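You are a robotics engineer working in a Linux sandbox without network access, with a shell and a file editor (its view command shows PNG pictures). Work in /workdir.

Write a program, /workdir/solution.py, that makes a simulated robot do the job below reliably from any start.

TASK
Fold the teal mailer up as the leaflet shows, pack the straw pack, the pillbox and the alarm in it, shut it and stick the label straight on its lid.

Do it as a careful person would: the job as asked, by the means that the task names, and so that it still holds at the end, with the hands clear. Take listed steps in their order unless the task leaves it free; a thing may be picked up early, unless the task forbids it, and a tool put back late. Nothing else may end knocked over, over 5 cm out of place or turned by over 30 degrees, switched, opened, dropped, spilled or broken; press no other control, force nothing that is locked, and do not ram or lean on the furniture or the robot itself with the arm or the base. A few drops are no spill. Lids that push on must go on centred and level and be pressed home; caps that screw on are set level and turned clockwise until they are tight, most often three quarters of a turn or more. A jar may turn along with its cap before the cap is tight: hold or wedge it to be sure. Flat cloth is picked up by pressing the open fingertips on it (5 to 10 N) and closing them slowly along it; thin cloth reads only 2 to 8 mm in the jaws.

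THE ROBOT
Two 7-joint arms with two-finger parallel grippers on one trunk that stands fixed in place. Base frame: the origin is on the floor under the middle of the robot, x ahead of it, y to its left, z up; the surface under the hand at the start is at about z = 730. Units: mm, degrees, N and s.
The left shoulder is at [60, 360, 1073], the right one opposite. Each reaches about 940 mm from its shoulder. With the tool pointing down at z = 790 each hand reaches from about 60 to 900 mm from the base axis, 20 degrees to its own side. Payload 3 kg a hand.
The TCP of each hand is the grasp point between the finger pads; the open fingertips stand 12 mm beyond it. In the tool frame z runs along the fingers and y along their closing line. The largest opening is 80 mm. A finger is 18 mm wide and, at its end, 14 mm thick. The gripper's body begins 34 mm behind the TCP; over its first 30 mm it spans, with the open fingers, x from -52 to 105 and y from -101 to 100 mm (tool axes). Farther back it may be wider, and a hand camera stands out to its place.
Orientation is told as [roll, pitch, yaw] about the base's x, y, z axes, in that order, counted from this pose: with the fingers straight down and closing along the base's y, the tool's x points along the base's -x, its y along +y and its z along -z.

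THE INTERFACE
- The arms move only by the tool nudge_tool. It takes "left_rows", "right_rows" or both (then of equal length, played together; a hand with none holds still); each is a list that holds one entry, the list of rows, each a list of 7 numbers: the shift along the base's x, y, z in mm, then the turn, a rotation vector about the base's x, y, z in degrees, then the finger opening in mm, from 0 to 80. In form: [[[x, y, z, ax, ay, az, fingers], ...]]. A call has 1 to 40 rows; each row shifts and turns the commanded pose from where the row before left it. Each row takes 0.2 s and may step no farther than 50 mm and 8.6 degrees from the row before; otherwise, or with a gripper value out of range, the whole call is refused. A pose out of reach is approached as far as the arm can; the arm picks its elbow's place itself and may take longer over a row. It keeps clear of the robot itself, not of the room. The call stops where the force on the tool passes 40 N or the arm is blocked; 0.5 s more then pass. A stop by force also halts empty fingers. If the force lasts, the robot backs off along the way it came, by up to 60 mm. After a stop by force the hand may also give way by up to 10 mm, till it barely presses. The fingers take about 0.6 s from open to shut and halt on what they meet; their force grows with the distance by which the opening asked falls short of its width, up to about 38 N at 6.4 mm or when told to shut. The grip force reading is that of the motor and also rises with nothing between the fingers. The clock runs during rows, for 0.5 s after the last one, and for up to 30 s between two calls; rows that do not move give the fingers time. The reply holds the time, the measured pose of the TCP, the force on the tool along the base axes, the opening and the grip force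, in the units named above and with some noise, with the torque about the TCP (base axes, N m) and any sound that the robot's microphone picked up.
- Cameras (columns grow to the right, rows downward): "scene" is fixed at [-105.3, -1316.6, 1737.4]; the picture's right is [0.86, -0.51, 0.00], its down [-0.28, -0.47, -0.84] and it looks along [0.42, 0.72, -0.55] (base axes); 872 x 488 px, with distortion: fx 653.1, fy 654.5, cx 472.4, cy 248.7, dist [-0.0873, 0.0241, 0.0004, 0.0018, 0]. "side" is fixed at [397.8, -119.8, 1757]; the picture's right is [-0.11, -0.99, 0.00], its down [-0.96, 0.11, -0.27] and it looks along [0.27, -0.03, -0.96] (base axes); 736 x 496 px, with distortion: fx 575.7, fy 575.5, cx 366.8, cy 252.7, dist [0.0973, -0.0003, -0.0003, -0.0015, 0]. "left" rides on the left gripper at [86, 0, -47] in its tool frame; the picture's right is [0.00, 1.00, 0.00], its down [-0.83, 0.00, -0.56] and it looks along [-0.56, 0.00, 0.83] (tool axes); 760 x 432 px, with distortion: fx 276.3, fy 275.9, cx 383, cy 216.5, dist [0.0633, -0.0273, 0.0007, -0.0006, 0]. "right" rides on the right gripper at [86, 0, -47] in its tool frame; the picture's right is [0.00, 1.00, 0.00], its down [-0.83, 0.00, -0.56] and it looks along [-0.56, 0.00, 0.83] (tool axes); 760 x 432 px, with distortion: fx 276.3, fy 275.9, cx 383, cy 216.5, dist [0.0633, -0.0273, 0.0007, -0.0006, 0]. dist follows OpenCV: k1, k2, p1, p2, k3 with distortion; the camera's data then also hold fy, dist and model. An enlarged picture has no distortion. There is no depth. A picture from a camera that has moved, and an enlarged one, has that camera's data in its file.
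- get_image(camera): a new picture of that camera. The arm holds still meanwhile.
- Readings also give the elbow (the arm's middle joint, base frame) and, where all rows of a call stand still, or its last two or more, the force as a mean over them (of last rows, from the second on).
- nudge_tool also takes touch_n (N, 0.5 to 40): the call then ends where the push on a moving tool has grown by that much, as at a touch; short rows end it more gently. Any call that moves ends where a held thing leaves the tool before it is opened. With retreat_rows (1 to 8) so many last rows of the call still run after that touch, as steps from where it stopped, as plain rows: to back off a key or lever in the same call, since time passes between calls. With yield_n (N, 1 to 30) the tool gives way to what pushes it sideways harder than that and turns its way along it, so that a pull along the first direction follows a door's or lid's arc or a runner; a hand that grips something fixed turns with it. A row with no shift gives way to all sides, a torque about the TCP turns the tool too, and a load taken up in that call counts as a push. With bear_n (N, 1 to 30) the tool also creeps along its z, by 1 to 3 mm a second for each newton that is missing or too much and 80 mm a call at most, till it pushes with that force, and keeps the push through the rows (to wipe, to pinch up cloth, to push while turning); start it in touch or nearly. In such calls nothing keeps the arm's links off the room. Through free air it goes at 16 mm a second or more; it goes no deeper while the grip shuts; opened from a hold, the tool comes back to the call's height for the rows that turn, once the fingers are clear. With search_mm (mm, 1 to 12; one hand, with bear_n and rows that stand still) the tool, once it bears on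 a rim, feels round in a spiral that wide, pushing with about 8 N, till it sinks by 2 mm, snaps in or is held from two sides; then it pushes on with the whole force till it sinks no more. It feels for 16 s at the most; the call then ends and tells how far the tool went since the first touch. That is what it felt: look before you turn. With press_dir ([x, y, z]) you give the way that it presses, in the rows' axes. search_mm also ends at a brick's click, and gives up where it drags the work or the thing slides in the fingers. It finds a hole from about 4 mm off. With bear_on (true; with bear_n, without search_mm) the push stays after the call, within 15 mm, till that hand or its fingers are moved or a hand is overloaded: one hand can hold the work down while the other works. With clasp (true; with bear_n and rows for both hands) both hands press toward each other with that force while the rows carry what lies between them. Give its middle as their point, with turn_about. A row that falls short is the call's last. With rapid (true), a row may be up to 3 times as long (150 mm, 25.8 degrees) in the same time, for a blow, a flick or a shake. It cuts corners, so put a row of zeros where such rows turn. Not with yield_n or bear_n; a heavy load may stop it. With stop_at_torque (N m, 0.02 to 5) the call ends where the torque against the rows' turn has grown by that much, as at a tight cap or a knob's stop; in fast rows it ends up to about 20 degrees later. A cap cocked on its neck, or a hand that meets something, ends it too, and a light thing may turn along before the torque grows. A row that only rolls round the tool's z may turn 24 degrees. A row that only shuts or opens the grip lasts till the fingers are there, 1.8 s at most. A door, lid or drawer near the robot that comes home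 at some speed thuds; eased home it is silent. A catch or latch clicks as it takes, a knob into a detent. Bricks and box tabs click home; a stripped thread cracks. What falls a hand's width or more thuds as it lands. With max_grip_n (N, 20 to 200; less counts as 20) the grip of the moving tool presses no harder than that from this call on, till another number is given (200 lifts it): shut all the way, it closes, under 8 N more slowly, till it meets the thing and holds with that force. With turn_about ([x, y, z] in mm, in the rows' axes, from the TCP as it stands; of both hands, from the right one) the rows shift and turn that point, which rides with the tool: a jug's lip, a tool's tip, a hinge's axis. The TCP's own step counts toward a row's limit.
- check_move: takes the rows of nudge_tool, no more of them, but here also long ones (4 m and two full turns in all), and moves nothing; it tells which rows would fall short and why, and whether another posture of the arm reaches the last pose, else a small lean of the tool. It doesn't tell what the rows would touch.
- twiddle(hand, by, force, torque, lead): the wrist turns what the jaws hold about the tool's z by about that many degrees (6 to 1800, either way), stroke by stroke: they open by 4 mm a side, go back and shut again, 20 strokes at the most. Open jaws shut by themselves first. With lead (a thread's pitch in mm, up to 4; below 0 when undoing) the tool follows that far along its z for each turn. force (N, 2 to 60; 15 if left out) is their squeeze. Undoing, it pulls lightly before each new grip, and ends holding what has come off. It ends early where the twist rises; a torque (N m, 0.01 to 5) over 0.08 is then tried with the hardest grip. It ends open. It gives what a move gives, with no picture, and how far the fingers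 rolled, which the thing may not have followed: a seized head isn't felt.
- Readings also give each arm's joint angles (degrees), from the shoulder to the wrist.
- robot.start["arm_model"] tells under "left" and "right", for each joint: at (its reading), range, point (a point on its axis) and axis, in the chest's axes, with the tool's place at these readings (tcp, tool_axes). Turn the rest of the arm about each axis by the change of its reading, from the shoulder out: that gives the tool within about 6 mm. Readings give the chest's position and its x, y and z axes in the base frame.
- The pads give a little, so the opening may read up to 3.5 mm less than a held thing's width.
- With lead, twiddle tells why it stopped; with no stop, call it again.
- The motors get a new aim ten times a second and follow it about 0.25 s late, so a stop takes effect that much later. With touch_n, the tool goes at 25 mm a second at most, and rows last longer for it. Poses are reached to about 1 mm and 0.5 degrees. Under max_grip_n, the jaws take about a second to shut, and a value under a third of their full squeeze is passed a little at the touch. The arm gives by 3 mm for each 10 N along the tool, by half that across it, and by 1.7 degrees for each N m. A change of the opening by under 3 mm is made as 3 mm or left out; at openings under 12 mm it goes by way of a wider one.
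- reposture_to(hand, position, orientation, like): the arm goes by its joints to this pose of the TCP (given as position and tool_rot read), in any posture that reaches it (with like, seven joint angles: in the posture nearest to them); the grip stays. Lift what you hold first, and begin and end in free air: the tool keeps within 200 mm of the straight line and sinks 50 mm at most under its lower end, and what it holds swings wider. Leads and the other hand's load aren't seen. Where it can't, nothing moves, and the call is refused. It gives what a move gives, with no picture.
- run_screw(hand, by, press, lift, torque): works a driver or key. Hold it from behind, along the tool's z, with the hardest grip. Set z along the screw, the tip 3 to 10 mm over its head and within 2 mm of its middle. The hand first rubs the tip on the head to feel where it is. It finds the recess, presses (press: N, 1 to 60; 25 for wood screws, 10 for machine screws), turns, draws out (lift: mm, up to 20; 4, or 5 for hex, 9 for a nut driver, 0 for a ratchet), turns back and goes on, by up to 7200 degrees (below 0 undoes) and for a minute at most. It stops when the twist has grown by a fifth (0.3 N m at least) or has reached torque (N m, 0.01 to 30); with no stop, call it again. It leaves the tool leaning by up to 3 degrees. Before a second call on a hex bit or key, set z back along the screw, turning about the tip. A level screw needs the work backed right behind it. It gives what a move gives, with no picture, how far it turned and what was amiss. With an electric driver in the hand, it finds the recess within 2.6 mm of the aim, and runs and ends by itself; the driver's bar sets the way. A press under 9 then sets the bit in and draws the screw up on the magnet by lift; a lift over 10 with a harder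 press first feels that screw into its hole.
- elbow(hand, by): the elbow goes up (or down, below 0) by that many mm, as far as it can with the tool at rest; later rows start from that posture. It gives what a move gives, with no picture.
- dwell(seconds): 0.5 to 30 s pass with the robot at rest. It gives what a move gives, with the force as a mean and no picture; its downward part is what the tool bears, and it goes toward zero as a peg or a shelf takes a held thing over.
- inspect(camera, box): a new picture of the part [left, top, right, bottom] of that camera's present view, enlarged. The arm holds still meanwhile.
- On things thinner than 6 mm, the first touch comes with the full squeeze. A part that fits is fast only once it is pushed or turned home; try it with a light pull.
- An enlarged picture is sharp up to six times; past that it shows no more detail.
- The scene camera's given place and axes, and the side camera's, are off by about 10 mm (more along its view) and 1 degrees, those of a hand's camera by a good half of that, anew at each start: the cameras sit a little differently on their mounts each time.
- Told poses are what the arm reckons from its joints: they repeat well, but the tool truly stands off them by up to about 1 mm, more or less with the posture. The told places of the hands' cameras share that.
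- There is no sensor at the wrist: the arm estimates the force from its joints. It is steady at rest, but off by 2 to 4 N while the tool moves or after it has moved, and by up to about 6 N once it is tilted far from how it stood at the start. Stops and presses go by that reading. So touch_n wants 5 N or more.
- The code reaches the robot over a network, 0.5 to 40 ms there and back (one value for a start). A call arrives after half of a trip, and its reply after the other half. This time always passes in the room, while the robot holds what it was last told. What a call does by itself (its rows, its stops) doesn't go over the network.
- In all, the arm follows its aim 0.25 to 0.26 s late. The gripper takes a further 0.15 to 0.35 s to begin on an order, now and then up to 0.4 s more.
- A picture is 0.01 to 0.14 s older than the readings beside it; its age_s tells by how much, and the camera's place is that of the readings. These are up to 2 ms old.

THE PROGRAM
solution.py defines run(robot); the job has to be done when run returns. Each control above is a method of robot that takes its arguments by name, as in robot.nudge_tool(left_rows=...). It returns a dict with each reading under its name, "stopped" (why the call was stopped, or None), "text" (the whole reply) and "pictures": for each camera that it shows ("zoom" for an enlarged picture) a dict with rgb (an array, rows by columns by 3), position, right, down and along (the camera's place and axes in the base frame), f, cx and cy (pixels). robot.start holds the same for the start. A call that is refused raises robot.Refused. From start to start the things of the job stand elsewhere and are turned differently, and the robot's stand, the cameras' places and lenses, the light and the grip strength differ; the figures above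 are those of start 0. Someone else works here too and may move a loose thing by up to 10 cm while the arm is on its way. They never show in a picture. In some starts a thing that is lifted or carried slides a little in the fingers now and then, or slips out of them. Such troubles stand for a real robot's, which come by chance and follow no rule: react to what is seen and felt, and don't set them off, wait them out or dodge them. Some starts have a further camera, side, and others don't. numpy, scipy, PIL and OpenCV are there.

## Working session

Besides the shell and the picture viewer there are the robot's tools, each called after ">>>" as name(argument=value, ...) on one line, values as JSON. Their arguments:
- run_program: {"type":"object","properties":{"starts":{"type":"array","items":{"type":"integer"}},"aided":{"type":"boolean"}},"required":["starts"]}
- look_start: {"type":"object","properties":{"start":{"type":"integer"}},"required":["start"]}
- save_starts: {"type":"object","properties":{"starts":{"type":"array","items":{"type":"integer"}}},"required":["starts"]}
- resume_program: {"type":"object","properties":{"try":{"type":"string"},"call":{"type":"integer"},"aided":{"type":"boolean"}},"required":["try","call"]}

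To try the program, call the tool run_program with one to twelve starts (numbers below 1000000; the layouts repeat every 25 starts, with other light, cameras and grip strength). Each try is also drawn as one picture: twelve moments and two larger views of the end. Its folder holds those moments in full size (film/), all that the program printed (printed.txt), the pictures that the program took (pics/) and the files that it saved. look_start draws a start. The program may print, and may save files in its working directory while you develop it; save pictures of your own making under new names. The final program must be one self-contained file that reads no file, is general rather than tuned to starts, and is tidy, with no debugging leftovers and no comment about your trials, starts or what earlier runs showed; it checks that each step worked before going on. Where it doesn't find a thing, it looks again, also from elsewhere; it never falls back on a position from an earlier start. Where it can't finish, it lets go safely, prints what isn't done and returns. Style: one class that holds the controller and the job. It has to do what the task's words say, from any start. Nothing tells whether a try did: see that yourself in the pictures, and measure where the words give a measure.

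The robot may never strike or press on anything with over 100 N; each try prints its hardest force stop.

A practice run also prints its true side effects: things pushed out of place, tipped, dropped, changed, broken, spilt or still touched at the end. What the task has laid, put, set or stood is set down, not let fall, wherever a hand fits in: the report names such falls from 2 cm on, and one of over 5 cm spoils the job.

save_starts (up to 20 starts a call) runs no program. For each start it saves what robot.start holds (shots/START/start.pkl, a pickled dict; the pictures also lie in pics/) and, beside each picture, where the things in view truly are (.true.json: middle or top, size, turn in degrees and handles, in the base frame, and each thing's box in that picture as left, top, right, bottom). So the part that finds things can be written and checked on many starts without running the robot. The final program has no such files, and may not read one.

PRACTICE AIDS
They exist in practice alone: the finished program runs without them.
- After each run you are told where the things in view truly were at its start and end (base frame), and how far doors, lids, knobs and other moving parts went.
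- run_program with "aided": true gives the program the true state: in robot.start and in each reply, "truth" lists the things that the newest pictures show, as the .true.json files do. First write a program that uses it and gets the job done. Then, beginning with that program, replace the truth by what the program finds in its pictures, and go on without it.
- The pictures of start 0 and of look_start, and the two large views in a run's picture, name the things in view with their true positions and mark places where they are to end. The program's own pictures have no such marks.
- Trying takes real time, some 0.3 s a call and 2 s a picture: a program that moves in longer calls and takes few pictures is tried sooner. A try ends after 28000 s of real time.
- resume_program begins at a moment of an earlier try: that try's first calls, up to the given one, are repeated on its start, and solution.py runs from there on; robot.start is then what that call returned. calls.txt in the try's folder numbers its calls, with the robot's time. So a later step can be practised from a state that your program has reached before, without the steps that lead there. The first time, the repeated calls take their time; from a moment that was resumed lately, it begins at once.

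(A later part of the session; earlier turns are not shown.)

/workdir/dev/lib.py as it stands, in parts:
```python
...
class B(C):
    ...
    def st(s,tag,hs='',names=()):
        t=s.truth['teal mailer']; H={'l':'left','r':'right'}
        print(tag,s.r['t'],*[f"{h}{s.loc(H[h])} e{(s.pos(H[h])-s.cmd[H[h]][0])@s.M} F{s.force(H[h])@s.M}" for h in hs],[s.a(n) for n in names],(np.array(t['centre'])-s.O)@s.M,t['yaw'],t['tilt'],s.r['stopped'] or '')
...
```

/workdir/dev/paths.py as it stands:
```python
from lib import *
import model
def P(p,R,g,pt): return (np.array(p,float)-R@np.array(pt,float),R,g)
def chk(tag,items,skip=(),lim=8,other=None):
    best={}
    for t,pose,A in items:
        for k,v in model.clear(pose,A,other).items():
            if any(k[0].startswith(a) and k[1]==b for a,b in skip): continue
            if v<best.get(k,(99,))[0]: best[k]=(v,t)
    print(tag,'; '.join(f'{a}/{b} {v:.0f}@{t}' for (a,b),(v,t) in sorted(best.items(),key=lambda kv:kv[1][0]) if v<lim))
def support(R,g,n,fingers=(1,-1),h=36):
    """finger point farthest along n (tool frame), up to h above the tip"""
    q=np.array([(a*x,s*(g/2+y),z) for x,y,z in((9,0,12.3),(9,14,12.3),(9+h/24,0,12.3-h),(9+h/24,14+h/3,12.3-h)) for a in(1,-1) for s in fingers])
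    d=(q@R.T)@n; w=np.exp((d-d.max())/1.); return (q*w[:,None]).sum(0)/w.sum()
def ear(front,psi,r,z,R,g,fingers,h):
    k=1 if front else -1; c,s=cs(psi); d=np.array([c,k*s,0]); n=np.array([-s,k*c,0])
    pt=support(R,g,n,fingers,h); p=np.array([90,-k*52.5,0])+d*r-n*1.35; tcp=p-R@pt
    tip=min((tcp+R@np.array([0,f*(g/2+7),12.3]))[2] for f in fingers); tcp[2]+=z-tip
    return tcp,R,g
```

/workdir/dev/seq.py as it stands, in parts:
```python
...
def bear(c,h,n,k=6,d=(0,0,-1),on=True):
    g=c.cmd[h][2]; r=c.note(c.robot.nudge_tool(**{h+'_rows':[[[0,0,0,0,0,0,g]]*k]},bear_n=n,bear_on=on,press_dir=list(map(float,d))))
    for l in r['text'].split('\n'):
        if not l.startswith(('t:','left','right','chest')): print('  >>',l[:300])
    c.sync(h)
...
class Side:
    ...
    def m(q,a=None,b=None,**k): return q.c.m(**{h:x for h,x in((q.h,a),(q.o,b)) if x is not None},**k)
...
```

```bash
cd /workdir; cat dev/lib.py; cat dev/seq.py
```

```text
import numpy as np, cv2, json
from scipy.spatial.transform import Rotation as Rot
R0=np.diag([-1.,1.,-1.])
def rpy(r=0,p=0,y=0): return Rot.from_euler('xyz',[r,p,y],degrees=True).as_matrix()@R0
def rv(v): return Rot.from_rotvec(np.array(v,float),degrees=True).as_matrix()
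def logm(R): return Rot.from_matrix(R).as_rotvec(degrees=True)
class Abort(Exception): pass
class C:
    def __init__(s,robot):
        s.robot=robot; s.r=robot.start; s.truth={}
        s.note(robot.start)
        s.cmd={h:[s.pos(h),s.rot(h),min(80,max(0,s.r[h+'_gripper_width']))] for h in('left','right')}
    def note(s,r):
        if 'left_position' in r: s.r=r
        T={t['name']:t for t in r.get('truth') or []}; s.truth.update(T); m=T.get('teal mailer') or s.truth.get('teal mailer')
        for n,kids,k in(('back wall',('lid',),1),):
            n='teal mailer '+n; kid=T.get('teal mailer lid')
            if n not in T and kid and m:
                q=(np.array(kid['pivot'],float)-m['centre'])@rv([0,0,m['yaw']]); s.truth[n]={'now':float(round(np.degrees(np.arctan2(q[2],q[1]-51.5))))}
        return r
    def pos(s,h): return np.array(s.r[h+'_position'],float)
    def rot(s,h): return rpy(*s.r[h+'_tool_rot'])
    def force(s,h): return np.array(s.r[h+'_wrist_force'],float)
    def sync(s,h): s.cmd[h][0]=s.pos(h); s.cmd[h][1]=s.rot(h)
    def go(s,left=None,right=None,v=40,w=8,log=True,**kw):
        """each hand: list of (p,R,g) waypoints (None keeps); equal counts"""
        W={h:(x if isinstance(x,list) else [x]) for h,x in(('left',left),('right',right)) if x is not None}
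        n=len(next(iter(W.values()))); rows={h:[] for h in W}
        for i in range(n):
            seg={};k=1
            for h in W:
                p,R,g=W[h][i]; p0,Rr,g0=s.cmd[h]
                p=p0 if p is None else np.array(p,float); R=Rr if R is None else R; g=g0 if g is None else g
                d=p-p0; a=logm(R@Rr.T); seg[h]=(d,a,g); s.cmd[h]=[p,R,g]
                k=max(k,int(np.ceil(np.linalg.norm(d)/v-1e-6)),int(np.ceil(np.linalg.norm(a)/w-1e-6)))
            for h in W:
                d,a,g=seg[h]; rows[h]+=[[*map(float,d/k),*map(float,a/k),float(g)]]*k
        N=len(next(iter(rows.values())))
        for i in range(0,N,40):
            s.n=getattr(s,'n',0)+1; r=s.note(s.robot.nudge_tool(**{h+'_rows':[rows[h][i:i+40]] for h in W},**kw))
            short=[k for k in r if 'out of reach' in k]
            if short:
                print('SHORT',short[0][:5],r[short[0]][:200]); raise Abort()
            if r['stopped'] or short:
                for h in W: s.sync(h)
                break
        if log: s.show(list(W))
        return r
    def show(s,hs=('left','right')):
        r=s.r
        print('t',r['t'],' | '.join(f"{h[0]} {r[h+'_position']} e{np.round(s.pos(h)-s.cmd[h][0],1).tolist()} {r[h+'_tool_rot']} F{r[h+'_wrist_force']} g{r[h+'_gripper_width']}" for h in hs),r['stopped'] or '',[l for l in r['text'].split('\n') if 'sound' in l or 'heard' in l] or '')
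    def pic(s,cam):
        return s.note(s.robot.get_image(camera=cam))['pictures'][cam]
    def zoom(s,cam,P,size):
        """enlarge round base point P, size mm wide"""
        c=s.robot.start['pictures'][cam] if cam in('side','scene') else None
        if c is None:
            R=s.rot(cam); c=dict(s.cam0(cam))
        d=np.array(P,float)-c['position']; z=d@c['along']; H,Wd=c['shape'] if 'shape' in c else c['rgb'].shape[:2]
        u=c['cx']+c['f']*(d@c['right'])/z; v=c['cy']+c['f']*(d@c['down'])/z; a=c['f']*size/z/2; b=a*H/Wd
        box=[int(max(0,u-a)),int(max(0,v-b)),int(min(Wd,u+a)),int(min(H,v+b))]
        return s.note(s.robot.inspect(camera=cam,box=box))['pictures']['zoom']
    def cam0(s,h):
        R=s.rot(h)
        return dict(position=s.pos(h)+R@[86,0,-47],right=R@[0,1,0],down=R@[-.8275,0,-.5615],along=R@[-.5615,0,.8275],f=276,cx=380,cy=216,shape=(432,760))
    def angles(s):
        print('   ',{n[12:]:t['now'] for n,t in s.truth.items() if 'now' in t},{k:s.truth['teal mailer'][k] for k in('centre','yaw','tilt')})
    def a(s,n): return s.truth.get('teal mailer '+n,{}).get('now')
np.set_printoptions(suppress=True,precision=1)
def ori(cam,lean=0,to=0):
    """mailer-frame tool orientation: camera side toward heading cam (deg from +X), hand leaning by lean toward heading to"""
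    t=np.radians(to)
    return rv(lean*np.array([-np.sin(t),np.cos(t),0]))@rv([0,0,cam-180])@R0
class B(C):
    def frame(s,x,y,yaw): s.O=np.array([x,y,730.]); s.M=rv([0,0,yaw])
    def tframe(s):
        t=s.truth['teal mailer']; s.frame(t['centre'][0],t['centre'][1],t['yaw'])
    def W(s,p,R,g=None,pt=(0,0,12.3)):
        """waypoint that puts tool point pt at mailer point p"""
        return (s.O+s.M@(np.array(p,float)-R@np.array(pt,float)),s.M@R,g)
    def loc(s,h,pt=(0,0,12.3)): return (s.pos(h)+s.rot(h)@np.array(pt,float)-s.O)@s.M
    def st(s,tag,hs='',names=()):
        t=s.truth['teal mailer']; H={'l':'left','r':'right'}
        print(tag,s.r['t'],*[f"{h}{s.loc(H[h])} e{(s.pos(H[h])-s.cmd[H[h]][0])@s.M} F{s.force(H[h])@s.M}" for h in hs],[s.a(n) for n in names],(np.array(t['centre'])-s.O)@s.M,t['yaw'],t['tilt'],s.r['stopped'] or '')
    def m(s,left=None,right=None,ok=False,**k):
        r=s.go(left=left,right=right,log=False,**k)
        if r['stopped']:
            print('STOP',r['stopped'][:200])
            if not ok: raise Abort()
        for l in r['text'].split('\n'):
            if not l.startswith(('t:','left','right','chest','stop')): print('  >>',l[:200])
        return r
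    def wait(s,t): s.note(s.robot.dwell(seconds=t))
    def check(s,left=None,right=None):
        rows={}
        for h,ws in(('left',left),('right',right)):
            if ws is None: continue
            p0,R0_,g0=s.cmd[h]; rr=[]
            for p,R,g in ws:
                rr.append([*map(float,p-p0),*map(float,logm(R@R0_.T)),float(g0 if g is None else g)]); p0,R0_=p,R
            rows[h+'_rows']=[rr]
        return s.robot.check_move(**rows)['text']
    def A(s): return {n[12:]:t['now'] for n,t in s.truth.items() if 'now' in t}
    def mp(s,h): return ((s.pos(h)-s.O)@s.M,s.M.T@s.rot(h),s.r[h+'_gripper_width'])
    def rep(s,h,tag='',lim=5):
        import model; model.report('     '+tag+' '+h,s.mp(h),s.A(),s.mp('left' if h=='right' else 'right'),lim)
    def fine(s):
        """mailer frame from all flat hinge pivots"""
        t=s.truth; m=t['teal mailer']; K={'front wall':(0,-51.5),'back wall':(0,51.5),'left outer wall':(-93.3,0),'right outer wall':(93.3,0)}
        a=[(0,0)]+[v for k,v in K.items() if 'pivot' in t.get('teal mailer '+k,{})]; b=[m['centre'][:2]]+[t['teal mailer '+k]['pivot'][:2] for k in K if 'pivot' in t.get('teal mailer '+k,{})]
        a=np.array(a,float)@[1,1j]; b=np.array(b,float)@[1,1j]; y=np.degrees(np.angle(((b-b.mean())*np.conj(a-a.mean())).sum())); y=m['yaw']+np.clip((y-m['yaw']+180)%360-180,-.5,.5)
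        o=b.mean()-a.mean()*np.exp(1j*np.radians(y)); s.frame(o.real,o.imag,y)
def low(R,g):
    """lowest fingertip corner (tool frame) for orientation R"""
    q=np.array([(x,y,12.3) for x in(-9,9) for y in(-g/2-14,g/2+14)]); z=(q@R.T)[:,2]; return q[z<z.min()+.3].mean(0)
def cs(a): return np.cos(np.radians(a)),np.sin(np.radians(a))
from lib import *
Z=np.array([0,0,1.])
def bear(c,h,n,k=6,d=(0,0,-1),on=True):
    g=c.cmd[h][2]; r=c.note(c.robot.nudge_tool(**{h+'_rows':[[[0,0,0,0,0,0,g]]*k]},bear_n=n,bear_on=on,press_dir=list(map(float,d))))
    for l in r['text'].split('\n'):
        if not l.startswith(('t:','left','right','chest')): print('  >>',l[:300])
    c.sync(h)
def press(c,h,p,R,g,n=22,up=70):
    pt=low(R,g); p=np.array(p,float)
    c.m(**{h:[c.W(p+[0,0,up],R,g,pt),c.W(p+[0,0,3],R,g,pt)]},v=25); c.m(**{h:c.W(p-[0,0,2],R,g,pt)},v=1.2); bear(c,h,n)
def up(c,h,d=80,v=25): c.m(**{h:(c.cmd[h][0]+[0,0,d],None,None)},v=v); c.sync(h)
def feel(c,h,gap=.8):
    """from 4 mm above: touch the table, return how much higher than told it is"""
    c.sync(h); z=c.pos(h)[2]; up(c,h,-3.5,1); a=c.pos(h)[2]; bear(c,h,7,4,on=False); z0=c.pos(h)[2]; f=c.force(h)[2]; L=[]
    for i in range(4):
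        d=z0+gap-c.pos(h)[2]
        if abs(d)<.3: break
        up(c,h,d,1); L+=[c.pos(h)[2]-z0,c.force(h)[2]]
    print('  feel',np.array([z-742.3,a-742.3,z0-742.3,f]),np.array(L)); return z0-742.3
def park(c,h,z=170):
    s=-1 if h=='left' else 1
    c.m(**{h:c.W((s*230,0,z),ori(90-90*s),None)})
def pad(R,o,g): return (0,np.sign(R[:,1]@o)*g/2,12.3)
def s_front(c):
    c.m(left=c.W((-150,-70,150),ori(180),80),right=c.W((120,30,150),ori(90),80)); c.pic('side'); c.fine()
    press(c,'right',(100,32,2.7),ori(90,15,90),80,26); c.st('hold','r')
    o=np.array([0,-1,0.]); H=np.array([-58,-51.5,0]); L=62.5; n='front wall'
    def Wp(r,z,lean,g,d=0):
        R=ori(180,lean,-90); p=np.array(pad(R,o,g))-[0,0,d]; return c.W(H+o*r+Z*z,R,g,p)
    c.m(left=[Wp(L+12,60,18,80,6),Wp(L+12,12,18,80,6)],v=25); c.m(left=Wp(L+8,0,18,80,6),v=2); c.st('down','l'); c.m(left=Wp(L-1,0,18,80,6),v=2); c.st('edge','l',[n])
    for A in((4,8),(14,20),(30,40,50),(60,70,80,90)):
        c.m(left=[Wp(L*cs(a)[0]+1.35*cs(a)[1]-np.interp(a,[0,15,40,80],[2,4,3,0]),1.35+L*cs(a)[1]-1.35*cs(a)[0],np.interp(a,[0,50,90],[18,18,5]),np.interp(a,[45,90],[80,30]),np.interp(a,[30,90],[6,12])) for a in A],v=3); c.st('  fold','l',[n])
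    c.m(left=[Wp(50*cs(a)[0]+1.35*cs(a)[1],1.35+50*cs(a)[1]-1.35*cs(a)[0],5,30) for a in(105,120,135,145,151)],v=4); c.st('over','lr',[n,'left front ear','right front ear']); c.rep('left'); c.rep('right')
    c.wait(10)
    c.m(left=[Wp(-25,48,5,30),Wp(15,50,5,30),Wp(15,100,5,30)],v=10); c.st('free','',[n])
    up(c,'right',130)
def s_back(c):
    c.m(right=c.W((130,0,160),ori(0),80))
    c.m(left=c.W((-120,200,160),ori(-90),70),right=c.W((120,-15,160),ori(-90),80)); c.pic('side'); c.pic('left'); c.fine()
    press(c,'right',(10,-12,2.7),ori(-90),80,21,110); c.st('hold','r')
    o=np.array([0,1,0.]); H=np.array([0,51.5,0]); L=219.8; N=['back wall','lid','tuck flap']
    Wp=lambda r,z,lean=0,d=0,p=0:c.W(H+o*r+Z*z,ori(-90,lean,90),70,(9-p,0,12.3-d))
    c.m(left=[Wp(L+6,70),Wp(L+6,4)],v=25); c.m(left=Wp(L+6,-1),v=1); c.m(left=Wp(L-3.5,-1),v=2); c.st('edge','l',N)
    for P in([(215.5,14,5),(212.4,26,10),(206,43,15),(198,60,18),(190,76,20)],[(200,58,15),(212,35,10),(219,22,8),(232,18,8)]):
        c.m(left=[Wp(*p) for p in P],v=3,w=2); c.st('  curl','l',N)
    c.m(left=[Wp(232,10,25),Wp(210,10,25)],v=3); c.st('  wedge','l',N)
    def Wa(a): return Wp((L-3)*cs(a)[0],(L-3)*cs(a)[1],np.interp(a,[40,60],[25,18]),22)
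    for A in((10,15,20),(25,30,40,50,60)):
        c.m(left=[Wa(a) for a in A],v=4 if A[0]<20 else 8,w=2); c.st('  fold','l',N)
    c.m(left=[Wa(a) for a in(50,40,30,22)]+[Wp(L+15,60,20),Wp(L+15,140,10)],v=12); c.st('free','l',N)
    up(c,'right',110); c.m(right=c.W((200,0,120),ori(0),64))
def s_back2(c):
    c.pic('side'); c.pic('left'); c.fine()
    press(c,'right',(192,0,2.7),ori(0,10,0),64,20); c.st('hold','r')
    o=np.array([0,1,0.]); H=np.array([-35,51.5,1.35]); L=219.8; N=['back wall','lid','tuck flap']
    Wp=lambda r,z,lean=0,d=0,p=0:c.W(H+o*r+Z*z,ori(-90,lean,90),30,(9-p,0,12.3-d))
    Wa=lambda a,r,lean,d=0:Wp(r*cs(a)[0]+1.35*cs(a)[1],r*cs(a)[1]-1.35*cs(a)[0],lean,d)
    c.m(left=[Wp(L+15,140,20),Wa(22,L+12,22,22),Wa(28,L-6,22,22)],v=15)
    for A in((40,50),(60,70,80,90)):
        c.m(left=[Wa(a,L-6,22,22) for a in A],v=14); c.st('  fold','l',N)
    for A in(((100,190,24),(112,190,26),(124,188,28)),((128,150,28),(128,100,28)),((126,52,28),(138,52,20)),((146,52,12),),((151,52,10),),((155,52,10),)):
        c.m(left=[Wa(*a) for a in A],v=14 if A[0][1]>60 else 5); c.st('  over','l',N+['front wall','left back ear'])
    c.rep('left'); c.rep('right'); c.wait(10)
    c.m(left=[Wa(*a) for a in((138,52,20),(126,60,28),(126,100,28),(122,150,28),(112,195,26),(95,195,24),(80,205,20))],v=12); up(c,'left',50); up(c,'right',100); c.pic('side'); c.pic('scene'); print(c.A())

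from paths import support, ear as earpose
SX=np.diag([-1.,1,1]); TY=np.diag([1.,-1,1])
class Side:
    """right-hand-side poses, mirrored for s=-1"""
    def __init__(q,c,s): q.c=c; q.s=s; q.h,q.o=('right','left') if s>0 else ('left','right'); q.n='right ' if s>0 else 'left '
    def T(q,p,R,g):
        if q.s<0: p,R=SX@p,SX@R@TY
        return q.c.W(p,R,g,(0,0,0))
    def W(q,p,R,g,pt=(0,0,12.3)): return q.T(np.array(p,float)-R@np.array(pt,float),R,g)
    def m(q,a=None,b=None,**k): return q.c.m(**{h:x for h,x in((q.h,a),(q.o,b)) if x is not None},**k)
    def press(q,p,R,g,n,up=90):
        pt=low(R,g); p=np.array(p,float)
        q.m(b=[q.W(p+[0,0,up],R,g,pt),q.W(p+[0,0,3],R,g,pt)],v=25); q.m(b=q.W(p-[0,0,2],R,g,pt),v=1.2); bear(q.c,q.o,n)
    def home(q,z=150): q.m(q.W((250,-10,z),ori(0),None),q.W((-250,-10,z),ori(180),None))
def look(c):
    c.pic('side'); c.pic('scene'); c.fine()
def s_slide(c,x,y=0,yaw=-90):
    q=Side(c,1); q.home(200); look(c); R=ori(0,7,-90); P=lambda z,g:c.W((40,-53-z*.11,z),R,g)
    c.m(right=[P(170,30),P(38,30)],v=20); c.m(right=P(38,0)); c.wait(.6); c.st('pinch','r'); c.frame(x,y,yaw)
    c.m(right=P(38,0),v=12,w=3); c.m(right=P(38,30)); c.wait(.6); c.m(right=P(130,30)); q.home(200); look(c); c.st('slid')
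def s_curl(c,s):
    q=Side(c,s); N=[q.n+n for n in('outer wall','wall top','inner wall')]
    q.m(q.W((250,0,120),ori(0),50),q.W((-180,-10,120),ori(-90,15,-90),80)); q.press((-10,0,2.7),ori(-90,15,-90),80,20,120)
    L=131; Wp=lambda r,z,lean=0:q.W((93.3+r,0,z),ori(0,lean,0),50,(-9,0,12.3))
    q.m([Wp(L+8,60),Wp(L+8,4)],v=25); dz=feel(c,q.h); q.m(Wp(L-4,dz+.8),v=2); c.st('edge',q.h[0],N)
    for P in([(L-5,10,5),(L-8,22,10)],[(L-14,36,15)],[(L-22,48,18),(L-28,54,20)],[(L-12,36,15),(L+2,22,10),(L+15,22,10)]):
        q.m([Wp(*p) for p in P],v=3,w=2); c.st('  curl',q.h[0],N)
    q.m(Wp(L+20,120)); up(c,q.o,115); q.m(b=q.W((-180,-10,120),ori(-90,15,-90),80)); q.home(); look(c); print([c.a(n) for n in N])
def s_ears(c,s):
    q=Side(c,s); N=[q.n+'back ear','back wall',q.n+'front ear','front wall']
    q.m(b=q.W((-175,0,120),ori(180,20,180),50)); q.press((-147,0,2.7),ori(180,20,180),50,20,50)
    K=[-16,15,50,90,125,155]
    def back(p,dr=0,dz=0):
        f_=lambda v:np.interp(p,K,v); y=f_([0,0,-30,-70,-90,-90]); R=ori(y,f_([37,30,25,25,26,30]),y)
        return q.T(*earpose(0,p,38+dr,f_([30,30,33,35,35,36])+dz,R,f_([80,64,34,34,34,34]),(-1,),14))
    def square():
        P=lambda x,y,z=118:q.W((x,y,z),ori(0,37,0),80,(0,-40,12.3))
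        q.m([P(190,102),P(120,102)],v=20); q.m([P(120,36),P(120,66),P(175,66)],v=8); c.st('square','',N)
    if s<0: square()
    q.m([back(-26,60,50),back(-26,30,5),back(-26)],v=20)
    for A in((0,15,32,50),(70,90,108,125,140,155,165)):
        q.m([back(a) for a in A],v=6,w=5); c.st('  bear',q.h[0],N)
    c.rep(q.h); c.wait(10)
    q.m([back(a) for a in(140,115,90,70)]+[back(70,0,60)],v=10); c.st('free','',N)
    def front(p,dz=0):
        f_=lambda v:np.interp(p,[0,45,90,130,155],v); lx,ly=f_([8,20,21,15,12]),f_([14,12,6,6,6])
        return q.T(*earpose(1,p,f_([41,41,37,33,35]),f_([26,28,29,28,27])+dz,ori(-90,np.hypot(lx,ly),np.degrees(np.arctan2(-ly,lx))),0,(1,-1),18))
    q.m([front(-36,70),front(-36)],v=20)
    for A in((0,15,32,50),(70,90,108,125,140,155,165)):
        q.m([front(a) for a in A],v=6,w=5); c.st('  fear',q.h[0],N)
    c.rep(q.h); c.wait(10)
    q.m([front(a) for a in(140,115,90,70)]+[front(70,70)],v=10)
    if s<0:
        P=lambda y,z:q.W((45,y,z),ori(-90,14,-90),0,(-9,0,12.3))
        q.m([P(-85,100),P(-85,46)],v=15); q.m([P(-50,46),P(-66,46),P(-75,100)],v=5)
        q.m([q.W((170,-60,120),ori(-50),80),q.W((220,0,130),ori(0),80)]); square()
    up(c,q.o,60); q.home(); look(c); c.st('free','',N)

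def s_roll(c,s):
    q=Side(c,s); N=[q.n+n for n in('outer wall','wall top','inner wall','front ear','back ear')]+['front wall','back wall']
    R=ori(180,27,180); q.m(q.W((260,0,120),ori(0),0),q.W((-200,-110,110),R,80))
    pt=(9,47,12.3); assert R[1,1]>0 and (R@pt)[2]<(R@(-9,47,12.3))[2]
    Hd=lambda z,x=-50:q.W((x,-56.5,z),R,80,pt)
    q.m(b=[Hd(90),Hd(67)],v=25); q.m(b=Hd(62),v=1.2); bear(c,q.o,19); c.st('hold',q.o[0],N)
    L=131; Wp=lambda r,z,lean=22,d=0:q.W((93.3+r,0,z),ori(0,lean,0),0,(-9,0,12.3-d))
    q.m([Wp(L+16,40),Wp(L+16,9.5)],v=10); q.m(Wp(L-6,9.5),v=4); c.st('wedge',q.h[0],N)
    Wa=lambda a:Wp((L+1)*cs(a)[0],(L+1)*cs(a)[1],24,20)
    for A in((14,20,30),(42,55)):
        q.m([Wa(a) for a in A],v=6); c.st('  hook',q.h[0],N)
    def O(lx,ly,cam=-90): return ori(cam,np.hypot(lx,ly),np.degrees(np.arctan2(-ly,lx)))
    heel=lambda X,z,lx,ly,g,cam=-90:q.W((X,0,z),O(lx,ly,cam),g,(0,g/2+14,12.3))
    toe=lambda X,z,lx,g:q.W((X,0,z),O(lx,20),g,(0,g/2,12.3))
    q.m([q.W((162,0,88),O(24,10,-45),0),heel(143,97,22,18,0)],v=6,w=6); c.st('  yaw',q.h[0],N)
    q.m([heel(118,107,20,20,10),heel(93,110,18,20,30)],v=6); c.st('  up',q.h[0],N)
    for P in([heel(72,107,16,20,30),heel(56,95,15,20,40),heel(45,80,15,20,50),heel(38,68,15,20,48),toe(50,52,12,48),toe(57,38,6,40),toe(70,32,2,26)],[toe(80,34,0,16)],[toe(86.5,34,0,7)]*3):
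        q.m(P,v=4); c.st('  roll%.0f'%c.r[q.h+'_gripper_width'],q.h[0],N)
    for n in(10,18,26): bear(c,q.h,n,8,on=False); c.st('  push%.0f'%c.r[q.h+'_gripper_width'],q.h[0],N)
    c.rep(q.h)
    q.m(toe(70,30,0,40)); c.wait(.6); q.m(toe(70,100,0,40),v=15); q.m(q.W((220,-40,130),ori(-60),None),[Hd(100)]); q.m(b=Hd(110,-200)); q.home(); look(c); print(c.A())
```

```bash
cd /workdir; cat dev/model.py; cat dev/paths.py; cat dev/tr.py dev/tile.py; ls runs | tail -20
```

```text
import numpy as np, cv2
from scipy.spatial import ConvexHull
from scipy.spatial.transform import Rotation as Rot
def mir(p): return p+[(-x,y) for x,y in p[::-1]]
def miry(p): return p+[(x,-y) for x,y in p[::-1]]
PAN={'floor':(None,None,None,[(-93.3,-51.5),(93.3,-51.5),(93.3,51.5),(-93.3,51.5)]),
 'front wall':('floor',(0,-51.5),(0,-1),mir([(0,-103.4),(7,-106),(12,-114),(90,-114),(90,-51.5)])),
 'back wall':('floor',(0,51.5),(0,1),mir([(90,51.5),(90,114.5)])),
 'lid':('back wall',(0,114.5),(0,1),mir([(82.5,114.5),(82.5,214.4)])),
 'tuck flap':('lid',(0,214.4),(0,1),mir([(77.4,214.4),(77.5,248),(76,257),(70.5,265),(64,269.5),(56,271.3)]))}
EAR=[(90,55),(133.5,54.8),(137.5,59),(137.3,96.5),(112.5,111),(90,112.3)]
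for n,s in(('left',-1),('right',1)):
    f=lambda p,k=1:[(s*x,k*y) for x,y in p]
    PAN[n+' front ear']=('front wall',(s*90,0),(s,0),f(EAR,-1)); PAN[n+' back ear']=('back wall',(s*90,0),(s,0),f(EAR))
    PAN[n+' outer wall']=('floor',(s*93.3,0),(s,0),f(miry([(93.3,53),(156.3,53)])))
    PAN[n+' wall top']=(n+' outer wall',(s*156.3,0),(s,0),f(miry([(156.3,49),(163,48.6)])))
    PAN[n+' inner wall']=(n+' wall top',(s*163,0),(s,0),f(miry([(163,48.6),(224.2,45.5),(224.2,10.7),(227.4,7.7)])))
    PAN[n+' lid wing']=('lid',(s*82,0),(s,0),f([(82,118),(91,118.8),(98.5,121.5),(109,128),(121,139.3),(128.5,148.5),(136,160),(136,189),(82,208.7)]))
def samp(poly):
    p=np.array(poly,float); q=[]
    for a,b in zip(p,np.roll(p,-1,0)): q+=list(np.linspace(a,b,int(np.linalg.norm(b-a)/2)+2))
    lo,hi=p.min(0),p.max(0); c=p.astype('f4')
    q+=[(x,y) for x in np.arange(lo[0],hi[0],3) for y in np.arange(lo[1],hi[1],3) if cv2.pointPolygonTest(c,(float(x),float(y)),False)>0]
    q=np.array(q); return np.vstack([np.c_[q,np.full(len(q),z)] for z in(0,2.7)])
PTS={n:samp(v[3]) for n,v in PAN.items()}
def fk(A):
    T={}
    for n,(par,h,o,_) in PAN.items():
        if par is None: T[n]=(np.eye(3),np.zeros(3)); continue
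        R=Rot.from_rotvec(np.cross([*o,0],[0,0,1])*A.get(n,0),degrees=True).as_matrix(); h=np.array([*h,1.35]); Rp,tp=T[par]
        T[n]=(Rp@R,Rp@(h-R@h)+tp)
    return T
def sym(p): return [(a*x,b*y,z) for x,y,z in p for a in(1,-1) for b in(1,-1)]
def parts(g):
    P={'body':sym([(15,95,-34),(20,101,-48),(22,101,-90),(31,30,-100),(20,95,-112)]),
       'nbox':[(x,y,z) for x in(-29,-52) for y in(-14,14) for z in(-45,-90)],
       'cam':[(x,y,z) for x,z in((101,-43),(75,-60),(114,-66),(90,-88)) for y in(-17,17)],
       'stalk':[(x,y,z) for x,z in((82,-70),(86,-82),(28,-92),(30,-104)) for y in(-8,8)],
       'wrist':[(46*np.cos(a),46*np.sin(a),z) for a in np.arange(0,6.28,.52) for z in(-105,-260)]}
    for s in(1,-1): P['f+' if s>0 else 'f-']=[(a*x,s*(g/2+y),z) for x,y,z in((9,0,12.3),(9,14,12.3),(10.5,26,-24),(10.5,26,-40),(10.5,11,-40),(9,0,-8)) for a in(1,-1)]
    return {k:np.array(v,float) for k,v in P.items()}
def dense(v):
    h=ConvexHull(v); q=[]
    for s in h.simplices:
        for i,j in((0,1),(1,2),(0,2)): q+=list(np.linspace(v[s[i]],v[s[j]],int(np.linalg.norm(v[s[i]]-v[s[j]])/4)+2))
    return np.array(q)
_c={}
def hand(g):
    g=round(g)
    if g not in _c: _c[g]={k:(v,ConvexHull(v).equations,dense(v)) for k,v in parts(g).items()}
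    return _c[g]
def clear(pose,A,other=None):
    """pose=(tcp,R,g) in the mailer frame -> {(part,panel):gap}"""
    p,R,g=pose; H=hand(g); T=fk(A); out={}
    for n,(Rp,tp) in T.items():
        q=(PTS[n]@Rp.T+tp-p)@R
        for k,(v,E,_) in H.items(): out[k,n]=(q@E[:,:3].T+E[:,3]).max(1).min()
    for k,(v,E,_) in H.items(): out[k,'table']=(v@R.T+p)[:,2].min()
    if other is not None:
        for k2,(_,_,d) in hand(other[2]).items():
            q=(d@other[1].T+other[0]-p)@R
            for k,(v,E,_) in H.items(): out[k,'other '+k2]=(q@E[:,:3].T+E[:,3]).max(1).min()
    return out
def report(tag,pose,A,other=None,lim=6):
    o=clear(pose,A,other); print(tag,'; '.join(f'{a}/{b} {v:.1f}' for (a,b),v in sorted(o.items(),key=lambda kv:kv[1]) if v<lim))
def draw(A,poses,az=-60,el=25,size=420,scale=1.0,centre=(0,0,70)):
    a,e=np.radians([az,el]); v=np.array([np.cos(a)*np.cos(e),np.sin(a)*np.cos(e),np.sin(e)]); r=np.array([-np.sin(a),np.cos(a),0]); u=np.cross(v,r)
    im=np.full((size,size,3),255,np.uint8); pr=lambda q:np.c_[size/2+scale*((q-centre)@r),size/2-scale*((q-centre)@u)].astype(np.int32)
    F=[]
    for n,(Rp,tp) in fk(A).items():
        q=np.c_[PAN[n][3],np.full(len(PAN[n][3]),1.35)]@Rp.T+tp; F.append((q.mean(0)@v,pr(q),(150,150,40)))
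    for p,R,g in poses:
        for k,(q,_,_) in hand(g).items(): q=q@R.T+p; F.append((q.mean(0)@v,cv2.convexHull(pr(q))[:,0],(60,60,200) if k[0]=='f' else(170,170,170)))
    for _,q,c in sorted(F,key=lambda f:f[0]):
        o=im.copy(); cv2.fillPoly(o,[q],c); im=cv2.addWeighted(im,.45,o,.55,0); cv2.polylines(im,[q],True,(0,0,0),1)
    return im
from lib import *
import model
def P(p,R,g,pt): return (np.array(p,float)-R@np.array(pt,float),R,g)
def chk(tag,items,skip=(),lim=8,other=None):
    best={}
    for t,pose,A in items:
        for k,v in model.clear(pose,A,other).items():
            if any(k[0].startswith(a) and k[1]==b for a,b in skip): continue
            if v<best.get(k,(99,))[0]: best[k]=(v,t)
    print(tag,'; '.join(f'{a}/{b} {v:.0f}@{t}' for (a,b),(v,t) in sorted(best.items(),key=lambda kv:kv[1][0]) if v<lim))
def support(R,g,n,fingers=(1,-1),h=36):
    """finger point farthest along n (tool frame), up to h above the tip"""
    q=np.array([(a*x,s*(g/2+y),z) for x,y,z in((9,0,12.3),(9,14,12.3),(9+h/24,0,12.3-h),(9+h/24,14+h/3,12.3-h)) for a in(1,-1) for s in fingers])
    d=(q@R.T)@n; w=np.exp((d-d.max())/1.); return (q*w[:,None]).sum(0)/w.sum()
def ear(front,psi,r,z,R,g,fingers,h):
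    k=1 if front else -1; c,s=cs(psi); d=np.array([c,k*s,0]); n=np.array([-s,k*c,0])
    pt=support(R,g,n,fingers,h); p=np.array([90,-k*52.5,0])+d*r-n*1.35; tcp=p-R@pt
    tip=min((tcp+R@np.array([0,f*(g/2+7),12.3]))[2] for f in fingers); tcp[2]+=z-tip
    return tcp,R,g
import json,glob
def truth(s):
    T={}
    for f in sorted(glob.glob(f'/workdir/shots/{s}/pics/*.true.json')):
        d=json.load(open(f))
        for t in (d if isinstance(d,list) else d['things']): T[t['name']]=t
    return T
import sys,cv2,numpy as np,os
# tile.py out cols width files...
out=sys.argv[1]; cols=int(sys.argv[2]); w=int(sys.argv[3]); fs=sys.argv[4:]
ims=[]
for f in fs:
    im=cv2.imread(f); h=int(im.shape[0]*w/im.shape[1]); im=cv2.resize(im,(w,h),interpolation=cv2.INTER_AREA)
    cv2.putText(im,os.path.basename(f)[:-4],(3,14),0,0.5,(0,0,255),1); ims.append(im)
rows=[]
for i in range(0,len(ims),cols):
    r=ims[i:i+cols]; H=max(a.shape[0] for a in r)
    R=np.zeros((H,w*cols,3),np.uint8)
    for j,a in enumerate(r): R[:a.shape[0],j*w:(j+1)*w]=a
    rows.append(R)
cv2.imwrite(out,np.vstack(rows))
019_start6
020_start6
021_start6
022_start6
023_start6
024_start6
025_start6
026_start6
027_start6
028_start6
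029_start6
030_start6
031_start6
032_start6
033_start6
034_start6
035_start6
036_start6
037_start6
038_start6
```

```bash
cd /workdir; cat runs/038_start6/printed.txt; tail -12 runs/038_start6/calls.txt | cut -c1-300; ls runs/038_start6 runs/038_start6/film runs/037_start6/film; tail -30 runs/037_start6/printed.txt
```

```text
hold 389.1 l[ -42.1 -102.1   64.9] e[0. 0. 0.] F[-4.  -3.6 18.5] [-0.0, 7.8, 8.4, 91.3, 89.2, 86.4, 89.0] [ 0.3 -0.   2. ] -90.0 0 
wedge 393.9 r[227.3   0.2   6.8] e[0.7 0.2 0.7] F[3.1 0.1 2.3] [0.2, 9.3, 9.7, 91.3, 89.2, 86.2, 89.0] [ 0.3 -0.   2. ] -90.0 0 
  hook 396.3 r[209.    0.9  44.3] e[1.2 0.8 0.3] F[0.9 2.4 0.3] [11.8, 16.9, 16.5, 91.3, 89.2, 86.2, 89.0] [-0.7  0.   2. ] -90.0 0 
  hook 398.8 r[169.8   0.1  87.1] e[ 0.6 -0.   1. ] F[ 1.3 -1.1 -0.1] [37.1, 19.1, 18.3, 91.3, 89.2, 86.0, 89.0] [-0.7  0.   2. ] -90.0 0 
  yaw 402.5 r[156.9   1.   93.4] e[0.9 0.2 1.5] F[ 2.6 -0.3  0.7] [50.0, 15.9, 15.1, 91.3, 89.2, 85.8, 89.0] [-0.7  1.   2. ] -89.0 0 
  up 404.4 r[121.8   2.2 102.4] e[1.2 0.6 1.1] F[ 1.6 -1.9  0.1] [78.9, 15.1, 14.6, 91.3, 89.2, 86.1, 88.0] [-0.7  1.   2. ] -89.0 0 
STOP stopped in row 25 (left hand): the arm was blocked (hand on something outside); the commanded pose is now the measured one
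173 383.8 s nudge_tool
174 385.9 s nudge_tool
175 387.4 s nudge_tool
176 389.1 s nudge_tool
177 392.2 s nudge_tool
178 393.9 s nudge_tool
179 396.3 s nudge_tool
180 398.8 s nudge_tool
181 402.5 s nudge_tool
182 404.4 s nudge_tool
183 410.2 s nudge_tool
184 410.2 s get_image
runs/037_start6/film:
00_297s.png
01_300s.png
02_318s.png
03_337s.png
04_358s.png
05_379s.png
06_379s.png
07_382s.png
08_404s.png
09_426s.png
10_426s.png
11_426s.png

runs/038_start6:
calls.txt
film
film.png
pics
printed.txt
solution.py

runs/038_start6/film:
00_297s.png
01_313s.png
02_313s.png
03_333s.png
04_358s.png
05_379s.png
06_379s.png
07_382s.png
08_402s.png
09_410s.png
10_410s.png
11_410s.png
square 312.8 [-10.3, 71.0, -5.5, 75.7] [-0.7 -0.3  1. ] -89.0 0 
  bear 318.1 l[-114.9    6.1   33.8] e[-1.5  0.1  0.9] F[-3.6 -1.4  0.9] [45.8, 71.0, -5.5, 75.7] [0.3 0.7 2. ] -90.0 1 
  bear 322.6 l[-37.2  34.3  36.4] e[-0.8  0.7  0.4] F[-1.4 -1.8  0.5] [149.3, 69.9, -5.5, 75.7] [0.3 0.7 1. ] -90.0 0 
      left cam/front wall -1.2; f+/left back ear 0.6
free 336.8 [88.6, 69.9, -5.5, 75.7] [0.3 0.7 1. ] -90.0 0 
  fear 343.1 l[-131.2  -29.2   31.1] e[-1.2  1.1  0.6] F[-2.6 -2.8  1. ] [88.6, 69.9, 42.8, 75.7] [0.3 1.7 3. ] -90.0 1 
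  fear 347.0 l[-72.8 -29.9  29.1] e[-0.6  0.6  0.7] F[-1.8  0.8  3.1] [88.6, 69.9, 153.4, 77.5] [-0.7  1.7  1. ] -90.0 0 
      left f-/left front ear 1.4
square 379.2 [88.6, 71.0, 90.3, 84.9] [-0.7  1.7  2. ] -90.0 0 
free 381.9 [88.6, 71.0, 90.3, 84.9] [ 0.3 -0.1  2. ] -90.0 0 
hold 388.6 l[ -43.  -102.2   65.6] e[0. 0. 0.] F[-3.3 -2.5 13.6] [-0.0, 7.8, 8.4, 91.3, 89.2, 85.7, 89.0] [ 0.3 -0.1  2. ] -90.0 0 
wedge 393.4 r[226.3   0.3   7.4] e[-0.3  0.3  1.3] F[0.9 0.9 0.7] [0.3, 10.1, 10.5, 91.3, 89.2, 85.5, 89.0] [-0.7 -0.1  2. ] -90.0 0 
  hook 395.7 r[207.9   0.2  44.4] e[0.2 0.1 0.3] F[0.7 0.2 0.4] [12.4, 16.9, 16.6, 91.3, 89.2, 85.5, 89.0] [-0.7 -0.1  2. ] -90.0 0 
  hook 398.2 r[169.1   0.7  87.4] e[-0.   0.7  1.2] F[-1.1 -0.1 -0.1] [37.7, 18.7, 18.0, 91.3, 89.2, 85.4, 89.0] [-0.7 -0.1  2. ] -90.0 0 
  yaw 401.9 r[156.3   0.2  93. ] e[ 0.3 -0.7  1.1] F[ 1.8 -0.4  1. ] [50.3, 15.4, 14.8, 91.3, 89.2, 84.3, 89.0] [-1.7  2.9  2. ] -88.0 0 
  up 403.9 r[120.8   1.8 102.7] e[0.2 0.2 1.4] F[ 1.5 -0.7 -0.8] [78.9, 15.3, 14.6, 91.3, 89.2, 84.1, 87.0] [-1.7  2.9  2. ] -88.0 0 
  roll40 406.6 r[89.4  1.5 87.9] e[ 0.5 -0.1  1.5] F[1.3 0.7 1.9] [90.4, 31.6, 23.3, 91.3, 90.0, 83.8, 86.9] [-1.7  2.9  1. ] -88.0 0 
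  roll47 408.9 r[75.3  1.8 60.2] e[0.5 0.1 1.8] F[1.  0.3 0.9] [90.4, 75.7, 21.1, 91.3, 90.1, 83.8, 86.9] [-1.7  2.9  1. ] -88.0 0 
  roll47 410.0 r[74.   0.7 49.4] e[ 0.6 -0.3  2.3] F[0.2 0.4 1.9] [90.0, 91.1, 21.2, 90.5, 89.5, 83.9, 86.9] [-1.7  2.9  1. ] -88.0 0 
  roll40 411.5 r[76.  -0.1 38. ] e[-0.9 -0.4  2.1] F[-1.8 -0.5  2.4] [89.1, 93.2, 40.7, 89.3, 89.4, 84.2, 86.9] [-1.7  2.9  2. ] -88.0 0 
  roll24 412.4 r[83.   0.1 32.5] e[0.  0.  1.9] F[-1.6 -3.   1.3] [89.0, 93.9, 64.8, 89.3, 89.3, 84.3, 86.8] [-1.7  2.9  2. ] -88.0 0 
  roll18 413.3 r[86.  -0.1 32.9] e[-1.7 -0.2  2.8] F[-2.2 -0.3  0.2] [89.0, 87.5, 77.6, 89.3, 89.3, 83.4, 86.7] [-0.7  2.9  2. ] -88.0 0 
  roll9 414.6 r[90.2  0.1 34.3] e[0.3 0.  4.2] F[ 0.9 -0.1  7.9] [90.0, 68.0, 112.0, 89.5, 89.5, 82.2, 86.6] [-0.7  3.9  1. ] -89.0 0 
      right f+/right inner wall -0.1; f-/right outer wall -0.0; f-/right back ear 2.9; f-/right front ear 3.0; f+/right front ear 3.2; f+/right back ear 3.4; f+/right wall top 3.6; f-/right wall top 3.7; body/right wall top 3.8
      left f+/front wall -1.6
{'right inner wall': 111.9, 'left inner wall': 16.3, 'right lid wing': -0.9, 'left lid wing': 23.8, 'right wall top': 68.1, 'left wall top': 0.9, 'left front ear': 90.3, 'right outer wall': 90.0, 'left outer wall': 0.1, 'right front ear': 89.5, 'right back ear': 89.5, 'front wall': 82.2, 'back wall': 86.6, 'left back ear': 88.6, 'lid': 9.5}
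{'right inner wall': 62.7, 'left inner wall': 16.3, 'right lid wing': -0.9, 'left lid wing': 23.7, 'right wall top': 51.1, 'left wall top': 0.8, 'left front ear': 90.3, 'right outer wall': 51.2, 'left outer wall': 0.3, 'right front ear': 86.2, 'right back ear': 89.3, 'front wall': 80.9, 'back wall': 87.0, 'left back ear': 88.5, 'lid': 9.5, 'tuck flap': 10.0}
```

View /workdir/start0/pics/000_side.png

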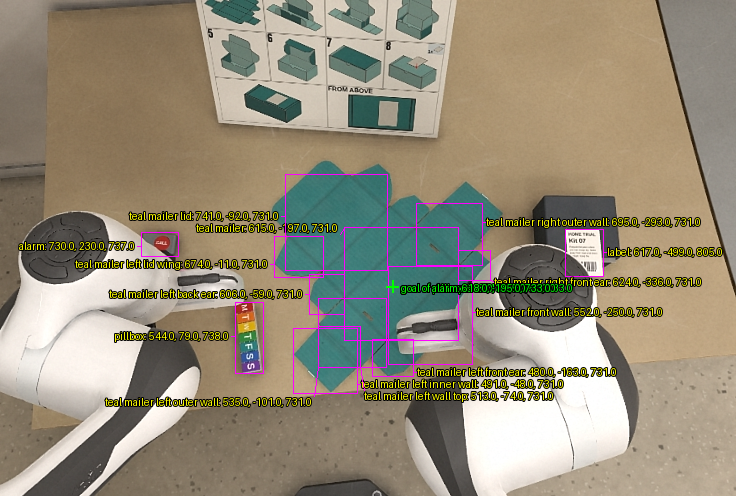

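```bash
cd /workdir; python - <<'E'
import re
s=open('dev/lib.py').read()
s=s.replace("            print('STOP',r['stopped'][:200])\n","            print('STOP',r['text'][:1200])\n")
open('dev/lib.py','w').write(s)
s=open('dev/seq.py').read()
s=s.replace("bear(c,q.o,19); c.st('hold',q.o[0],N)","bear(c,q.o,17); c.st('hold',q.o[0],N)")
s=s.replace("for P in([heel(72,107,16,20,30),heel(56,95,15,20,40),heel(45,80,15,20,50),heel(38,68,15,20,48),toe(50,52,12,48),toe(57,38,6,40),toe(70,32,2,26)],","for P in([heel(72,107,16,20,30),heel(56,95,15,20,40)],[heel(45,80,15,20,50),heel(38,68,15,20,48)],[toe(50,52,12,48)],[toe(57,38,6,40),toe(70,32,2,26)],")
s=s.replace("q.m(P,v=4); c.st('  roll%.0f'%c.r[q.h+'_gripper_width'],q.h[0],N)","q.m(P,v=4); c.st('  roll%.0f'%c.r[q.h+'_gripper_width'],'lr',N)")
open('dev/seq.py','w').write(s)
E
grep -n get_image runs/037_start6/calls.txt | tail -5
```

```text
172:172 381.9 s get_image
191:191 416.2 s get_image
192:192 416.3 s get_image
199:199 425.8 s get_image
200:200 425.8 s get_image
```

>>> resume_program(try="037_start6", call=170, aided=true)

```text
start 6: the program ran to its end; ended at 411 s after 17 calls; force stops 0; side effects: kit box front is still touched; kit box right side is still touched; kit box right inner is still touched; picture: runs/039_start6/film.png
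truly, at the start (base frame, mm): teal mailer middle [420.0, -37.0, 731.0], turned -94.0 degrees; straw pack middle [598.0, 343.0, 738.0], turned -98.0 degrees; teal mailer inside top [424.0, -38.0, 733.0], turned -94.0 degrees; pillbox middle [693.0, 340.0, 738.0], turned 52.0 degrees; alarm middle [385.0, 362.0, 737.0], turned -114.0 degrees; label middle [622.0, -354.0, 805.0], turned -68.0 degrees; teal mailer left inner wall middle [432.0, 156.0, 731.0], turned to -0.0 degrees (shut 90.0, open 0.0); teal mailer back wall middle [503.0, -43.0, 731.0], turned to -0.0 degrees (shut 90.0, open 0.0); teal mailer right back ear middle [494.0, -155.0, 731.0], turned to 0.0 degrees (shut 90.0, open 0.0); teal mailer left wall top middle [430.0, 122.0, 731.0], turned to -0.0 degrees (shut 90.0, open 0.0); teal mailer right outer wall middle [412.0, -162.0, 731.0], turned to -0.0 degrees (shut 90.0, open 0.0); teal mailer lid middle [584.0, -48.0, 731.0], turned to -0.0 degrees (shut 90.0, open 0.0); teal mailer right lid wing middle [577.0, -153.0, 731.0], turned to 0.0 degrees (shut 90.0, open 0.0); teal mailer left outer wall middle [428.0, 87.0, 731.0], turned to -0.0 degrees (shut 90.0, open 0.0); teal mailer right wall top middle [410.0, -197.0, 731.0], turned to -0.0 degrees (shut 90.0, open 0.0); teal mailer front wall middle [337.0, -32.0, 731.0], turned to 0.0 degrees (shut 90.0, open 0.0)
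truly, at the end (base frame, mm): teal mailer middle [484.0, 0.0, 731.0], turned -89.0 degrees; straw pack middle [598.0, 343.0, 738.0], turned -98.0 degrees; pillbox middle [693.0, 340.0, 738.0], turned 52.0 degrees; alarm middle [385.0, 362.0, 737.0], turned -114.0 degrees; label middle [622.0, -354.0, 805.0], turned -68.0 degrees; teal mailer right wall top middle [486.0, -91.0, 794.0], turned to 96.7 degrees (shut 90.0, open 0.0); teal mailer right inner wall middle [485.0, -61.0, 779.0], turned to 23.9 degrees (shut 90.0, open 0.0); teal mailer right outer wall middle [486.0, -94.0, 763.0], turned to 88.6 degrees (shut 90.0, open 0.0); teal mailer right front ear middle [455.0, -90.0, 763.0], turned to 90.1 degrees (shut 90.0, open 0.0); teal mailer right back ear middle [517.0, -89.0, 763.0], turned to 89.3 degrees (shut 90.0, open 0.0); teal mailer front wall middle [431.0, 0.0, 763.0], turned to 85.5 degrees (shut 90.0, open 0.0); teal mailer right lid wing middle [537.0, -104.0, 844.0], turned to -0.9 degrees (shut 90.0, open 0.0); teal mailer left front ear middle [452.0, 90.0, 763.0], turned to 90.3 degrees (shut 90.0, open 0.0); teal mailer back wall middle [538.0, 1.0, 763.0], turned to 86.6 degrees (shut 90.0, open 0.0); teal mailer lid middle [534.0, 1.0, 844.0], turned to 9.5 degrees (shut 90.0, open 0.0); teal mailer left back ear middle [514.0, 91.0, 763.0], turned to 88.5 degrees (shut 90.0, open 0.0)
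truly, parts that move: teal mailer left inner wall turns from 90 (shut) to 0 (open) degrees: -0 at the start, -0 to 16.3 on the way, 16.3 at the end; teal mailer back wall turns from 90 (shut) to 0 (open) degrees: -0 at the start, -0 to 86.8 on the way, 86.6 at the end; teal mailer right back ear turns from 90 (shut) to 0 (open) degrees: 0 at the start, 0 to 90 on the way, 89.3 at the end; teal mailer left wall top turns from 90 (shut) to 0 (open) degrees: -0 at the start, -0 to 0.9 on the way, 0.9 at the end; teal mailer right outer wall turns from 90 (shut) to 0 (open) degrees: -0 at the start, -0 to 90.4 on the way, 88.6 at the end; teal mailer lid turns from 90 (shut) to 0 (open) degrees: -0 at the start, -0 to 9.5 on the way, 9.5 at the end; teal mailer right lid wing turns from 90 (shut) to 0 (open) degrees: 0 at the start, -0.9 to 0 on the way, -0.9 at the end; teal mailer left outer wall turns from 90 (shut) to 0 (open) degrees: -0 at the start, -0 to 0.1 on the way, 0.1 at the end
hold 388.6 l[ -42.  -102.    65.8] e[0. 0. 0.] F[-1.5 -2.2 15.5] [-0.0, 7.8, 8.4, 91.3, 89.2, 85.9, 89.0] [ 0.3 -0.   2. ] -90.0 0 
wedge 393.4 r[227.1   0.4   6.6] e[0.5 0.4 0.5] F[0.5 1.4 1.7] [0.1, 9.4, 9.9, 91.3, 89.2, 86.2, 89.0] [-0.7  0.   2. ] -90.0 0 
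  hook 395.7 r[208.8   0.9  43.9] e[ 1.   0.9 -0.1] F[ 0.5 -0.   0.2] [12.1, 16.6, 16.2, 91.3, 89.2, 86.1, 89.0] [-0.7  0.   2. ] -90.0 0 
  hook 398.2 r[169.8   0.5  86.7] e[0.6 0.5 0.6] F[-1.1 -0.4  0. ] [36.6, 19.1, 18.4, 91.3, 89.2, 86.0, 89.0] [-0.7  0.   2. ] -90.0 0 
  yaw 402.0 r[157.    1.5  93. ] e[1.  0.7 1.1] F[ 1.5 -1.1  2.3] [49.7, 15.7, 14.9, 91.3, 89.2, 85.5, 89.0] [-0.7  1.   1. ] -89.0 0 
  up 404.0 r[121.7   1.5 102.4] e[ 1.1 -0.   1.2] F[ 1.6 -1.2 -0.3] [78.7, 14.9, 14.5, 91.3, 89.2, 85.2, 87.0] [-0.7  1.   2. ] -89.0 0 
  roll40 406.7 l[ -42.2 -102.    65.3] e[-0.2  0.  -0.5] F[ 0.2 -2.7 17.2] r[90.   1.6 88.6] e[1.2 0.1 2.3] F[1.3 1.4 2.6] [90.3, 30.5, 23.9, 91.3, 89.9, 85.2, 86.8] [-1.7  1.   2. ] -89.0 0 
  roll47 409.0 l[ -42.3 -102.3   65.2] e[-0.3 -0.4 -0.6] F[-0.7 -2.7 17.2] r[76.3  0.9 59.9] e[ 1.6 -0.9  1.6] F[1.5 1.3 1.2] [90.4, 75.4, 21.8, 91.3, 90.0, 85.0, 86.7] [-1.7  1.   2. ] -89.0 0 
  roll47 410.1 l[ -42.3 -102.3   65.2] e[-0.3 -0.4 -0.6] F[-0.3 -3.  17.2] r[74.6  1.  48.8] e[1.1 0.2 1.7] F[0.2 0.3 2.7] [90.4, 92.7, 20.1, 91.3, 89.9, 85.0, 86.7] [-1.7  1.   2. ] -89.0 0 
STOP t: 411.3
left_position: [380.9, 47.2, 806.0]
left_tool_rot: [1.5, -27.1, -90.6]
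left_wrist_force: [-3.1, 3.6, 19.3]
left_still pressing with: 17
left_ft_torque: [-0.13, -1.06, 0.15]
left_gripper_width: 79.9
left_grasp_force: 0.1
left_joint angles: [57.3, 16.9, -10.1, 144.0, 97.1, 19.8, -135.8]
left_elbow: [163.8, 225.1, 1351.9]
right_position: [479.9, -78.4, 787.9]
right_tool_rot: [11.3, -19.7, -1.9]
right_wrist_force: [-0.7, -0.3, 3.0]
right_ft_torque: [-0.08, 0.1, -0.12]
right_gripper_width: 40.3
right_grasp_force: 1.2
right_joint angles: [29.1, 28.3, 12.8, 143.1, 37.8, -16.6, 0.6]
right_elbow: [244.0, -237.0, 1312.9]
right joints allow a turn about the tool's z of: [0.0, -320.0]
chest position: [-0.1, -0.3, 1073.0]
chest axes: [[1.0, 0.0, 0.0002], [0.0, 1.0, 0.0003], [-0.0002, -0.0003, 1.0]]
stops so far: 1
stopped in row 2 (left hand): the arm was blocked (hand on something outside); the commanded pose is now the measured one
```

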